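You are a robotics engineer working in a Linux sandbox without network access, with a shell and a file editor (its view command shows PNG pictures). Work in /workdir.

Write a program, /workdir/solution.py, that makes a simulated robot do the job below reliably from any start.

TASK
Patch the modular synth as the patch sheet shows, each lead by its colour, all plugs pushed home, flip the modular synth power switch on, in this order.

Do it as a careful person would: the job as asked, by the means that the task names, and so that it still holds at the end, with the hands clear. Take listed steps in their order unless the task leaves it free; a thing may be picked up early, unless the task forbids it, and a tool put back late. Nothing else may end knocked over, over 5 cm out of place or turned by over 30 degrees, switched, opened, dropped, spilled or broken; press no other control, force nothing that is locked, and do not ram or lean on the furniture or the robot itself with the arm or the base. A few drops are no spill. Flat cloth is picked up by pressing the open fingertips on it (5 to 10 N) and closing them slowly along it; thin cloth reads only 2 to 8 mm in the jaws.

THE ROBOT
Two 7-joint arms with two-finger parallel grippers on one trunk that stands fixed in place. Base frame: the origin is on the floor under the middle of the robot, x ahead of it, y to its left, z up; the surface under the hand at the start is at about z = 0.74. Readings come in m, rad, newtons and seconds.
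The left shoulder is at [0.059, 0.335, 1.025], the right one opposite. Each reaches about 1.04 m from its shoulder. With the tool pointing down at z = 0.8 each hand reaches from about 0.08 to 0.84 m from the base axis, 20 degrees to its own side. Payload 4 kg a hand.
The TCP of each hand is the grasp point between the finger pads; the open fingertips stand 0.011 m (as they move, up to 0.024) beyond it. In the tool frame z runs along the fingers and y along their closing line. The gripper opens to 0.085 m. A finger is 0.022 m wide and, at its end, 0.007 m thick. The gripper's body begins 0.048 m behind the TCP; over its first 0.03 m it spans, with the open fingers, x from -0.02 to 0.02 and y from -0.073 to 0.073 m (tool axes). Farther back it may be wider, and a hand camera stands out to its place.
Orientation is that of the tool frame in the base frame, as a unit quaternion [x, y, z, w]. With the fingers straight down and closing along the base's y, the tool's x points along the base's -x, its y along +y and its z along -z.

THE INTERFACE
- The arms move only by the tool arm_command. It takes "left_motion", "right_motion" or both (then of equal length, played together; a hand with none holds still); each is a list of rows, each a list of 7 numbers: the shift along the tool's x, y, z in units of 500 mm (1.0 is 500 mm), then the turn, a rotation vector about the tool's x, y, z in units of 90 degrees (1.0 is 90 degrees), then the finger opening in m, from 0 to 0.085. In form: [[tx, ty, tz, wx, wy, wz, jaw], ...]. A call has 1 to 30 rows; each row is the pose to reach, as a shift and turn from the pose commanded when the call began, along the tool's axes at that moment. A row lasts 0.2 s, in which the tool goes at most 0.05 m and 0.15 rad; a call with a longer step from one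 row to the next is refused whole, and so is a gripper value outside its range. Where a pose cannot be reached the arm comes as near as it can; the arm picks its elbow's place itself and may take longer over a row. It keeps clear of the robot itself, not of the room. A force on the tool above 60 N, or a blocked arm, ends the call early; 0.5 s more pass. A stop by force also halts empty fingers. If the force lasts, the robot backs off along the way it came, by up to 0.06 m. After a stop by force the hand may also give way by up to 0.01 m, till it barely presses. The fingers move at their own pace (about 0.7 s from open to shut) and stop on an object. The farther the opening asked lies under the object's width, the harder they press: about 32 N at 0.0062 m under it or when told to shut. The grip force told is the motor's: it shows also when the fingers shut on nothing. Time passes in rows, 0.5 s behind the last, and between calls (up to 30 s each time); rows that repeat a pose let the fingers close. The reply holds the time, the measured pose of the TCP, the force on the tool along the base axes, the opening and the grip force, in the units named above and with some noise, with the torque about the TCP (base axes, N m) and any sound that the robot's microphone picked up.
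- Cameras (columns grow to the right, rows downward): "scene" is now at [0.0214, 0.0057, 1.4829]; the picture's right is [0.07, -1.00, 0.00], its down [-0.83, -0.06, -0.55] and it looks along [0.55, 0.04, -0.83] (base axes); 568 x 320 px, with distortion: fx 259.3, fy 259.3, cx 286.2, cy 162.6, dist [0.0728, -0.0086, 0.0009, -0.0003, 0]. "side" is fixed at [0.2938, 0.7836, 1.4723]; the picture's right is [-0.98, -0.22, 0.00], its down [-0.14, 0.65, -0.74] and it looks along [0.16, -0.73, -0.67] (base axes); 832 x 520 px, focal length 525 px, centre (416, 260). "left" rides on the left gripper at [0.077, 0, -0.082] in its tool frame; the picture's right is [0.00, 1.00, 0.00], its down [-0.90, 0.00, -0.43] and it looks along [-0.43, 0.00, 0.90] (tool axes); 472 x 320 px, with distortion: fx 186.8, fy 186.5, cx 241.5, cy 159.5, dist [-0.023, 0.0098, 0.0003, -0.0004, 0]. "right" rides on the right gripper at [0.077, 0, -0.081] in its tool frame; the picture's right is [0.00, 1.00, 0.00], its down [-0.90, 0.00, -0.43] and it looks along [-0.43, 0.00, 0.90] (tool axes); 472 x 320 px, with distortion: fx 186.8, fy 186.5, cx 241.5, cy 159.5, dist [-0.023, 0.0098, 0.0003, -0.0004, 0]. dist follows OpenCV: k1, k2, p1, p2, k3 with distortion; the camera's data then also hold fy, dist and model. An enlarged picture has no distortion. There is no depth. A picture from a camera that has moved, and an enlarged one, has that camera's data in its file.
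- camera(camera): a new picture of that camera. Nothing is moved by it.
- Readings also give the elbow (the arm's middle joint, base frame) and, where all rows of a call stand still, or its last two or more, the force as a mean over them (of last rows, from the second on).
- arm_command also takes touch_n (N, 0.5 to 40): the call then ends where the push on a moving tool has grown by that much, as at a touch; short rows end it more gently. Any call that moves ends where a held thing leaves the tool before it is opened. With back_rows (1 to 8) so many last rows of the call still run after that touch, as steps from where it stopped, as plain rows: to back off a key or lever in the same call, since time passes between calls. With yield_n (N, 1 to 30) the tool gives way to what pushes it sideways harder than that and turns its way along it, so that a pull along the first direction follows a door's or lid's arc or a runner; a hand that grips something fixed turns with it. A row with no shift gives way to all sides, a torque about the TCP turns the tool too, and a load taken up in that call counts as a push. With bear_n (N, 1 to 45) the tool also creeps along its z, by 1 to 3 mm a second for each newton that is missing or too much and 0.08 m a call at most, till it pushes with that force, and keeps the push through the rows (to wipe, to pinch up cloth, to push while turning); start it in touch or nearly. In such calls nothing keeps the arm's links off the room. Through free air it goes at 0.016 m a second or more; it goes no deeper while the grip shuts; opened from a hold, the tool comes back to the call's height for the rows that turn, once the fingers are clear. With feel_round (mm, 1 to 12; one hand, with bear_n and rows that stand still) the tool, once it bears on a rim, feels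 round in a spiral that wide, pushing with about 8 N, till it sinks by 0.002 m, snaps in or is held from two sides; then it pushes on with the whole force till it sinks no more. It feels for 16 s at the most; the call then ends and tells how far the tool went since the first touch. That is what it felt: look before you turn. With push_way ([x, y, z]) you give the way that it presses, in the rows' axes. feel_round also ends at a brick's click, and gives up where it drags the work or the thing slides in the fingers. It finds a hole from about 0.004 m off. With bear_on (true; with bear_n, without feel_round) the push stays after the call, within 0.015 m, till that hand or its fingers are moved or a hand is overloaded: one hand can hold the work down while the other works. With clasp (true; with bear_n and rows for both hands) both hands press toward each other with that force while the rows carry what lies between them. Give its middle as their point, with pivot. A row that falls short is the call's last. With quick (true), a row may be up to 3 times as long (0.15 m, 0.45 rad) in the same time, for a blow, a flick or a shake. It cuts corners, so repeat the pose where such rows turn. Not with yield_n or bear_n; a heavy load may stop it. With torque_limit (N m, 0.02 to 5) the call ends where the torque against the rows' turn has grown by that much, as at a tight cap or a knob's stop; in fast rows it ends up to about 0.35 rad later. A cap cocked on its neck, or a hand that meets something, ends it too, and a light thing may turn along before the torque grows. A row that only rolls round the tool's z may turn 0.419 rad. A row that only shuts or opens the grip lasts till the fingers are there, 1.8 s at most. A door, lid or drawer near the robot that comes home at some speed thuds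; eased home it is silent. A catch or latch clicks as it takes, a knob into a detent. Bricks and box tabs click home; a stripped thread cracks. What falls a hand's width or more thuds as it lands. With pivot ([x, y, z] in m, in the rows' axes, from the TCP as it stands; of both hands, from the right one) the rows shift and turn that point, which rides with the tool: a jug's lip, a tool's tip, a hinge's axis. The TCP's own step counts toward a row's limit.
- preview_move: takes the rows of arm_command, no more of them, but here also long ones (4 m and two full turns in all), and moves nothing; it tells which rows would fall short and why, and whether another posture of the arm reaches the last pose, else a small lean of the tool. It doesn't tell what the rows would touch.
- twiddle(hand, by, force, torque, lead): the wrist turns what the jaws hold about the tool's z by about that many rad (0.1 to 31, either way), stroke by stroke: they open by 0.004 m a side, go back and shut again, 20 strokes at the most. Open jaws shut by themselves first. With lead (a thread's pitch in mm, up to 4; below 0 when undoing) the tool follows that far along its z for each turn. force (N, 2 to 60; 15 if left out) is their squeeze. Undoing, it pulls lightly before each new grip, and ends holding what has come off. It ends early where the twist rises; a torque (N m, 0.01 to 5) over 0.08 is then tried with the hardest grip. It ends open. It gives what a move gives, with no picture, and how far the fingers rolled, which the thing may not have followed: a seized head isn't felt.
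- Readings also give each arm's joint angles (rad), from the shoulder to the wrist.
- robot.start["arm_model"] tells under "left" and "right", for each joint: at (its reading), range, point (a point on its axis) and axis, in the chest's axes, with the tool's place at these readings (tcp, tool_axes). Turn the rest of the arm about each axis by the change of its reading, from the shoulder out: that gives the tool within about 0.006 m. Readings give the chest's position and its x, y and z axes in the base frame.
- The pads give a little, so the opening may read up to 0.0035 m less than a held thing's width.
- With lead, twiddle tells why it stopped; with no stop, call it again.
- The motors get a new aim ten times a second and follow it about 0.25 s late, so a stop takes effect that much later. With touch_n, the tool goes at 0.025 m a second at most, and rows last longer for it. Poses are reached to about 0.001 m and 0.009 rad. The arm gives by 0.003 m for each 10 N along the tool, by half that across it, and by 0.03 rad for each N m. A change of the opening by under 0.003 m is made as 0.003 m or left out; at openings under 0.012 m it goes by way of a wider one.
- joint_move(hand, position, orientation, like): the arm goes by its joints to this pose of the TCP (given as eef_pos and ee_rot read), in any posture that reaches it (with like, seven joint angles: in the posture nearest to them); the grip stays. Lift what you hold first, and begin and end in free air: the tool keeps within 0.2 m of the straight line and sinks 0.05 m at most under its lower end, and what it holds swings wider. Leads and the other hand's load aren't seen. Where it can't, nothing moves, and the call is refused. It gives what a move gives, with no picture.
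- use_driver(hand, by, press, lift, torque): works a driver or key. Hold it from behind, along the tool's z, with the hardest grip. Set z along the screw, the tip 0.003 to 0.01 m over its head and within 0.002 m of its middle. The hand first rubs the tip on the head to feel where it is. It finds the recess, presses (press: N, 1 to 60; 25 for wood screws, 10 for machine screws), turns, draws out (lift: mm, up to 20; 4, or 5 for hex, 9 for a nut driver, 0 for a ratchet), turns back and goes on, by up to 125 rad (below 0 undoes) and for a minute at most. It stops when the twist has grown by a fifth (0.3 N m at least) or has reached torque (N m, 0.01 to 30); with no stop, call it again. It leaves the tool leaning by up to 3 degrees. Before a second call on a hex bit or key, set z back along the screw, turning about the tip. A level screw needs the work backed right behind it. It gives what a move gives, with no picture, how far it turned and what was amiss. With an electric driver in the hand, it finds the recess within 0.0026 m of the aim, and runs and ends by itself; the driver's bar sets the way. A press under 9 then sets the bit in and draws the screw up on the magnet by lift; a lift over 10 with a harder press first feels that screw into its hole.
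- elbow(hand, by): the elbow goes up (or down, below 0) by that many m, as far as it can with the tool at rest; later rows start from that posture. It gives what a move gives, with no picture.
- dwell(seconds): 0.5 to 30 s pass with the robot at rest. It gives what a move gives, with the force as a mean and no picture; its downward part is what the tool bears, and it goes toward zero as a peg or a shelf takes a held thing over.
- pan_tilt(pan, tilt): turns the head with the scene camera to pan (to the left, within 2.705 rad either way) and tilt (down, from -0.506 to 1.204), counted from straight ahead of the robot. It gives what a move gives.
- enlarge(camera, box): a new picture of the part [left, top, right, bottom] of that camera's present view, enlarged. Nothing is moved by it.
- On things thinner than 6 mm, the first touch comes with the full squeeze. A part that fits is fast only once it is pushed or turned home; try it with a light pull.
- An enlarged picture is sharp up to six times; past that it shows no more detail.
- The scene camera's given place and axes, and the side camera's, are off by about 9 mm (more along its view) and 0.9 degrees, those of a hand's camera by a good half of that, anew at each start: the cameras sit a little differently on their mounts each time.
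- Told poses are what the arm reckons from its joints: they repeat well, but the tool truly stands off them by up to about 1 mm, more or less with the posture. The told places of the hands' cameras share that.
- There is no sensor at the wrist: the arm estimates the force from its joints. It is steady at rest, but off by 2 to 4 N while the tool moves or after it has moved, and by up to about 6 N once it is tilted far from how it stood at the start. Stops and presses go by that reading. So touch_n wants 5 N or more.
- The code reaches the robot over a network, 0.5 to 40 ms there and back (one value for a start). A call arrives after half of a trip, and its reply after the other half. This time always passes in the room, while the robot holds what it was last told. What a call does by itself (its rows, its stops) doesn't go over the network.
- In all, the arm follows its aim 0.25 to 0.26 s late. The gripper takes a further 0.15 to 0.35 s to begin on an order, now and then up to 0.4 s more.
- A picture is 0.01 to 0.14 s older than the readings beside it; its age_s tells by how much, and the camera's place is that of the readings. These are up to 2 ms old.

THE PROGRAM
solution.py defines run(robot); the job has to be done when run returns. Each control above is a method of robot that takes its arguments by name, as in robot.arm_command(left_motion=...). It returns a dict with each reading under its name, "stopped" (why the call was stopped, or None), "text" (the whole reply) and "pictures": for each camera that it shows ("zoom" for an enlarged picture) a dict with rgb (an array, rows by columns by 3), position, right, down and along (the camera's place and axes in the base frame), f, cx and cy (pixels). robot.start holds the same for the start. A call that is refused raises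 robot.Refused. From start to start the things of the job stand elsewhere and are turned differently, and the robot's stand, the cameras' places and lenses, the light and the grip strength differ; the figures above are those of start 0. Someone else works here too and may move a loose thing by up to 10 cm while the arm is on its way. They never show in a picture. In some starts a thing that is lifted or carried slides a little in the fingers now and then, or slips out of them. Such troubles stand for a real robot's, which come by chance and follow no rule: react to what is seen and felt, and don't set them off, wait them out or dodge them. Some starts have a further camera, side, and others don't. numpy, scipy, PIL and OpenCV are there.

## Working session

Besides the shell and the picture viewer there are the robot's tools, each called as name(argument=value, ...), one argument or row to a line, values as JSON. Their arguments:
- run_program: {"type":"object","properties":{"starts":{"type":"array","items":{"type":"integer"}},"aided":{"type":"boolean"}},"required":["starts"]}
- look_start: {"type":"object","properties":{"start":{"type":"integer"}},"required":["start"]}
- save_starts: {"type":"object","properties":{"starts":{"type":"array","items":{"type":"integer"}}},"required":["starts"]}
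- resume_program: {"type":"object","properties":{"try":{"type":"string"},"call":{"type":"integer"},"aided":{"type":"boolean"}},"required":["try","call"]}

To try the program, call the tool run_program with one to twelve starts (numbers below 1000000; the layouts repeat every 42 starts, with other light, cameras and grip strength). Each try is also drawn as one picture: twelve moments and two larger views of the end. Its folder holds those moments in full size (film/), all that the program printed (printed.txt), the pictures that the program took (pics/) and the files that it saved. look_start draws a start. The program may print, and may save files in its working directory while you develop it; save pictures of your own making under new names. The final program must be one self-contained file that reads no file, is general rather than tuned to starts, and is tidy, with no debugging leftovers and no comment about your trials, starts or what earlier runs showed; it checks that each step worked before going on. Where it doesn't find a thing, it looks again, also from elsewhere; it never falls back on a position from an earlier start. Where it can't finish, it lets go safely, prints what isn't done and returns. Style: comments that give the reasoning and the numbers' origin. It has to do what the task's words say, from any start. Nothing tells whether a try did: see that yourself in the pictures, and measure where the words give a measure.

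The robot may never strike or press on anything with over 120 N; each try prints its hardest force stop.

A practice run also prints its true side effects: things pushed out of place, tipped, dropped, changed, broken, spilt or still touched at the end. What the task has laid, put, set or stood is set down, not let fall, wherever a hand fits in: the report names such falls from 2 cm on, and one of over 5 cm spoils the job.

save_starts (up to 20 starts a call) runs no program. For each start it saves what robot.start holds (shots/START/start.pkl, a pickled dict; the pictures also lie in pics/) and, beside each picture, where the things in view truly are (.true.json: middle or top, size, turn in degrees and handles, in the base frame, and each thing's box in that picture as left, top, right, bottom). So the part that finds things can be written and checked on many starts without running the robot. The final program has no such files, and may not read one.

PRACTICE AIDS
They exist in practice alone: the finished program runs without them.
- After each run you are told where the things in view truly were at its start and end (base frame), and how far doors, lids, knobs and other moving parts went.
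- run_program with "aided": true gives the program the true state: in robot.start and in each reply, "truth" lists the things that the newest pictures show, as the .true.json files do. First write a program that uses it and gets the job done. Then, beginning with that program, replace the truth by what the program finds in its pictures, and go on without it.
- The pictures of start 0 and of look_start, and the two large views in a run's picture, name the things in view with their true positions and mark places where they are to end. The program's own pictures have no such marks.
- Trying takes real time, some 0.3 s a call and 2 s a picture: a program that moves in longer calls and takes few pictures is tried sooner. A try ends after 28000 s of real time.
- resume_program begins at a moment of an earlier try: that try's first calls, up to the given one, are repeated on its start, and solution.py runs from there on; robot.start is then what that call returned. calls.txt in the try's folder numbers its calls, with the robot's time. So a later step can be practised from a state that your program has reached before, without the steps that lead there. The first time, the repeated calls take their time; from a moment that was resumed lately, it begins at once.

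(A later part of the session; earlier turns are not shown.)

View /workdir/v/a.png

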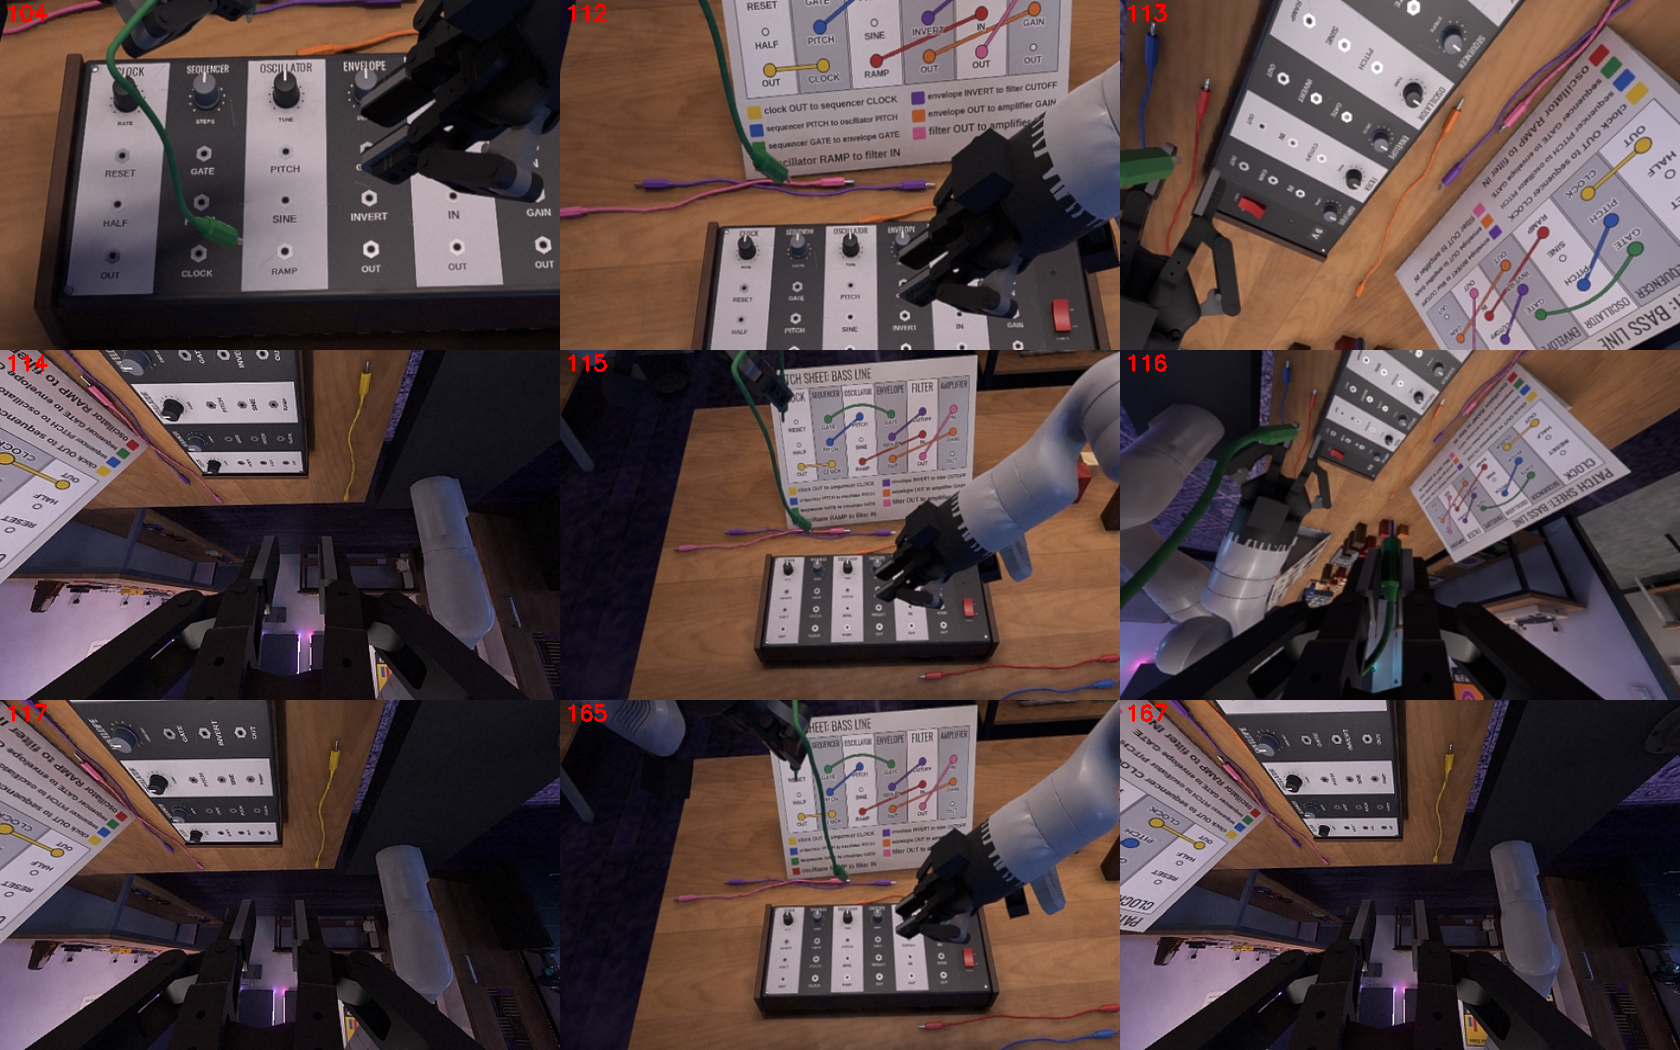

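```bash
cd /workdir && F='s/Plug\(foot=array\(//; s/\), axis=array\(/ /; s/ +/ /g'; awk '{c=substr($2,2)+0} c>=215&&c<=300' runs/064_start242/log.txt | sed -E "$F" | grep -v -E "push|in_air" | cut -c1-150; echo ...; awk '{c=substr($2,2)+0} c>=935&&c<=1130' runs/064_start242/log.txt | sed -E "$F" | grep -v -E "push|in_air|standing|emerging|registered" | cut -c1-150
```

```text
[286s c218 f19] HEARD : snap
[289s c221 f19] second left [ 0.5033 -0.8641 0. ] [ 0.042 -0.135 0.09 ]
[293s c223 f19] STOPPED stopped (left hand): the held thing left the tool; the commanded pose is now the measured one
[293s c223 f19] TROUBLE the right arm was stopped (stopped (left hand): the held thing left the tool; the commanded pose is now the measured one)
[301s c230 f19] synth ['scene'] [-6.4779 2.4071 -0.0092] 0.0262 0.8021
[309s c235 f19] gap 0.0112 31.8
[315s c239 f19] HEARD : pop
[330s c249 f19] in_hand right 0.5759 [ 9.4269 -0.7149 37.8772] 32.621 0.0075 [34, 5] 0.0112
[330s c255 f22] dangles [-0.0523 -0.0293 0.058 ]
[330s c255 f22] catch left 2.6067 [ 0.5979 -0.8016 0. ]
[372s c287 f34] TROUBLE the dangling plug is not to be seen at rest
[373s c289 f34] synth ['scene'] [-0.0068 -0.0282 -0.0068] 0.0001 1.0
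[380s c293 f34] in_hand right 0.6877 [11.0551 -0.9871 36.678 ] 41.6355 0.0036 [37, 13] 0.0112
[380s c299 f37] TROUBLE the dangling plug is not to be seen
...
[1123s c939 f117] ===== blue
[1123s c940 f117] synth ['scene'] [ 0.0457 -0.0125 -0.0009] 0.0 0.9635
[1123s c942 f117] sheet [ 0.2862 0.0194 -0.2905] -0.0202
[1123s c948 f117] loose [(0.93, 0.0, array([ 0.4829, -0.277 , 0.7462])), (0.83, 0.0, array([ 0.4294, -0.2199, 0.7462]))]
[1123s c948 f117] pick right 7.7624 [ 0.4829, -0.277 , 0.7462] [-0.1578, 0.9875, -0.0006])) Plug(foot=array([0.0068, 0. , 0.0385]), axis=array([0.6428
[1147s c956 f117] lying [(0.9433391091577066, array([0.0014, 0.0019, 0. ]), array([-0.1795, 0.9837, -0.0005]), [34])]
[1148s c958 f117] lying [(0.9056828789937326, array([-0.0001, 0.0001, 0. ]), array([-0.1875, 0.9823, -0.0005]), [34])]
[1150s c960 f117] touch [ 0.0003 -0.0001 -0.0016] True [2.3 0.7 1.3]
[1153s c962 f117] gap 0.0116 31.7
[1170s c971 f117] in_hand right 0.6539 [ 6.7082 -0.6341 39.5246] 39.9156 0.0067 [34, 8] 0.0116
[1170s c974 f119] dangles [ 0.0156 -0.0647 0.0233]
[1170s c974 f119] catch left 5.8742 [ 0.2878 -0.9577 0. ]
[1185s c984 f121] gap 0.0116 32.1
[1185s c986 f121] in_hand left 0.651 [11.0588 0.1565 35.3736] 41.0652 -0.0075 [33, 11] 0.0116
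[1185s c988 f122] in_hand right 0.6174 [ 6.5916 -1.2153 40.3953] 40.4169 -0.014 [32, 7] 0.0116
[1185s c989 f123] synth ['scene'] [ 0.0016 0.0009 -0.0007] -0.0 0.9635
[1197s c994 f123] bring right 5.3906 [-0.5259 0.8506 0. ] [-0.1 -0.105 0.09 ]
[1197s c996 f123] synth ['left', 'right'] [-0.2584 1.4074 0.2653] -0.0006 0.5429
[1197s c998 f123] in_hand right 0.7911 [ 7.9302 -1.051 38.7128] 40.9665 0.0011 [26, 33] 0.0116
[1197s c998 f124] align True [ 1.2268 -3.364 16.1668] [-0.0099 -0.0142 -0.9999]
[1199s c1001 f124] in_hand right 0.8036 [ 5.5367 -1.3436 40.7762] 36.567 -0.0007 [22, 30] 0.0112
[1199s c1001 f125] align True [-1.8724 3.1972 4.9529] [-0.0414 0.0592 -0.9974]
[1201s c1004 f125] in_hand right 0.82 [ 4.5956 -0.8827 41.7299] 33.3397 -0.0013 [28, 31] 0.0112
[1201s c1004 f126] align True [-0.6529 1.8832 5.2714] [-0.0255 0.0532 -0.9983]
[1202s c1007 f126] in_hand right 0.8141 [ 6.5533 -1.0304 39.3943] 35.1439 0.0025 [24, 32] 0.0112
[1202s c1007 f127] align True [ 1.0638 -3.3008 5.0659] [ 0.0143 -0.0335 -0.9993]
[1205s c1011 f127] in_hand right 0.7537 [ 5.51 -1.1577 40.4081] 38.1876 -0.0024 [22, 33] 0.0112
[1205s c1011 f128] height [-0.8059 2.357 11.87 ] [ 0.0298 -0.0356 -0.9989]
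[1224s c1012 f128] felt None
[1224s c1014 f128] in_hand right 0.6857 [ 5.3562 -0.825 38.6507] 33.3883 0.0239 [19, 35] 0.0112
[1224s c1014 f129] height [-1.1965 2.3157 3.3165] [-0.0469 0.0423 -0.998 ]
[1236s c1021 f129] HEARD : snap
[1240s c1024 f129] second left [ 0.2873 -0.9578 0. ] [ 0.042 -0.105 0.09 ]
[1248s c1031 f129] synth ['left', 'right'] [-0.0746 -6.8387 -0.0213] -0.0673 0.1161
[1248s c1031 f129] TROUBLE the synth is not where it was
[1252s c1034 f129] HEARD : pop, pop
[1252s c1035 f129] synth ['scene'] [-1.8434 -4.2273 -0.0002] -0.0018 0.1562
[1252s c1037 f129] synth ['scene'] [-103.7525 -35.6277 -0.0137] -0.407 0.8854
[1252s c1037 f129] second left [-0.1153 -0.9933 0. ] [ 0.042 -0.105 0.09 ]
[1263s c1044 f129] synth ['left', 'right'] [ 1.1629 -0.6544 -0.1879] -0.0007 0.4665
[1263s c1046 f129] in_hand left 0.6954 [ 9.6781 1.5879 36.8292] 38.6691 -0.0032 [33, 17] 0.0116
[1263s c1046 f130] align True [-0.0673 -2.0769 15.7686] [ 0.001 -0.0433 -0.9991]
[1265s c1049 f130] in_hand left 0.6102 [ 9.199 1.3009 36.8747] 38.0491 -0.0024 [35, 13] 0.0116
[1265s c1049 f131] align True [-0.0008 -0.3563 5.7014] [-0.0032 -0.01 -0.9999]
[1268s c1053 f131] in_hand left 0.5743 [10.0601 1.3873 34.9201] 39.7949 0.0016 [34, 11] 0.0116
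[1268s c1053 f132] height [ 0.0091 1.4223 10.2201] [ 0.0034 0.0248 -0.9997]
[1284s c1067 f132] shoulder 0.0027
[1292s c1072 f132] HEARD : snap
[1311s c1083 f132] synth ['scene'] [-1.002 0.6852 -0.0138] 0.0009 0.9583
[1311s c1089 f132] STRUCK (4, 0) []
[1311s c1089 f132] STRUCK (3, 1) []
[1311s c1089 f132] ===== purple
[1311s c1096 f132] synth ['scene'] [-0.0202 0.0334 -0.0103] -0.0001 0.9479
[1311s c1098 f132] sheet [-0.1281 0.0272 0.0492] 0.0145
[1311s c1113 f138] loose [(0.71, 0.0, array([ 0.4198, -0.0116, 0.8204]))]
[1311s c1113 f138] pick left 6.1401 [ 0.4198, -0.0116, 0.8204] [ 0.5131, 0.3801, -0.7696])) Plug(foot=array([0.0068, 0. , 0.0385]), axis=array([0.6428
[1334s c1119 f138] lying [(0.7750386568738699, array([ 0. , -0.0029, 0. ]), array([ 0.5698, 0.287 , -0.7701]), [32])]
[1335s c1121 f138] lying [(0.7362444193515769, array([-0.0004, -0.0003, 0. ]), array([ 0.5662, 0.2914, -0.771 ]), [31])]
[1337s c1123 f138] touch [-0.003 -0.0024 -0.0029] False [ 0.9 -0.4 2.1]
[1340s c1125 f138] gap 0.0121 31.8
[1345s c1128 f138] HEARD : thud
[1345s c1128 f138] STOPPED stopped (left hand): the held thing left the tool; the commanded pose is now the measured one
[1345s c1128 f138] TROUBLE the left arm was stopped (stopped (left hand): the held thing left the tool; the commanded pose is now the measured one)
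[1347s c1129 f138] HEARD : thud, thud
```

```bash
cd /workdir && ls && wc -l src/*.py
```

```text
__pycache__
base.py
build.sh
cal.pkl
cam.py
cases.py
cases023.pkl
cp.py
cq.py
dev.py
e1.py
e2.py
ed.py
ends.py
fake.py
lk.py
mont.py
mt.py
n0.py
n1.py
n2.py
pics
pk.py
resume.sh
runs
sg.py
shots
show.py
sm.py
solution.py
sp.py
src
src_v1
src_v2
src_v3
src_v4
src_v5
src_v6
src_v7
src_v8
src_v9
st2.py
stand.py
start0
stats.pkl
t1.py
t10.py
t11.py
t12.py
t13.py
t14.py
t15.py
t15b.py
t16.py
t17.py
t18.py
t19.py
t2.py
t20.py
t21.py
t22.py
t3.py
t30.py
t31.py
t32.py
t33.py
t34.py
t35.py
t36.py
t37.py
t38.py
t39.py
t4.py
t40.py
t41.py
t42.py
t43.py
t44.py
t45.py
t46.py
t47.py
t48.py
t49.py
t5.py
t50.py
t51.py
t52.py
t53.py
t54.py
t55.py
t56.py
t57.py
t6.py
t60.py
t61.py
t62.py
t63.py
t64.py
t65.py
t66.py
t67.py
t68.py
t69.py
t7.py
t70.py
t71.py
t72.py
t73.py
t74.py
t75.py
t76.py
t77.py
t78.py
t79.py
t8.py
t80.py
t81.py
t82.py
t83.py
t84.py
t85.py
t86.py
t87.py
t88.py
t89.py
t9.py
td.py
tt.py
v
x1.py
x10.py
x11.py
x12.py
x13.py
x14.py
x15.py
x16.py
x17.py
x18.py
x19.py
x2.py
x20.py
x5.npy
x6.py
x7.py
x8.py
x9.py
x_job.py
x_test.py
xcommon.py
xx.py
    54 src/00_head.py
    56 src/05_dev.py
    61 src/10_math.py
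    79 src/20_kin.py
   165 src/30_room.py
   219 src/40_hand.py
   216 src/50_view.py
    75 src/55_sheet.py
   211 src/60_plug.py
    65 src/70_eyes.py
   131 src/72_survey.py
    67 src/75_grips.py
   155 src/78_sight.py
   475 src/80_lead.py
   470 src/85_snag.py
   191 src/90_job.py
  2690 total
```

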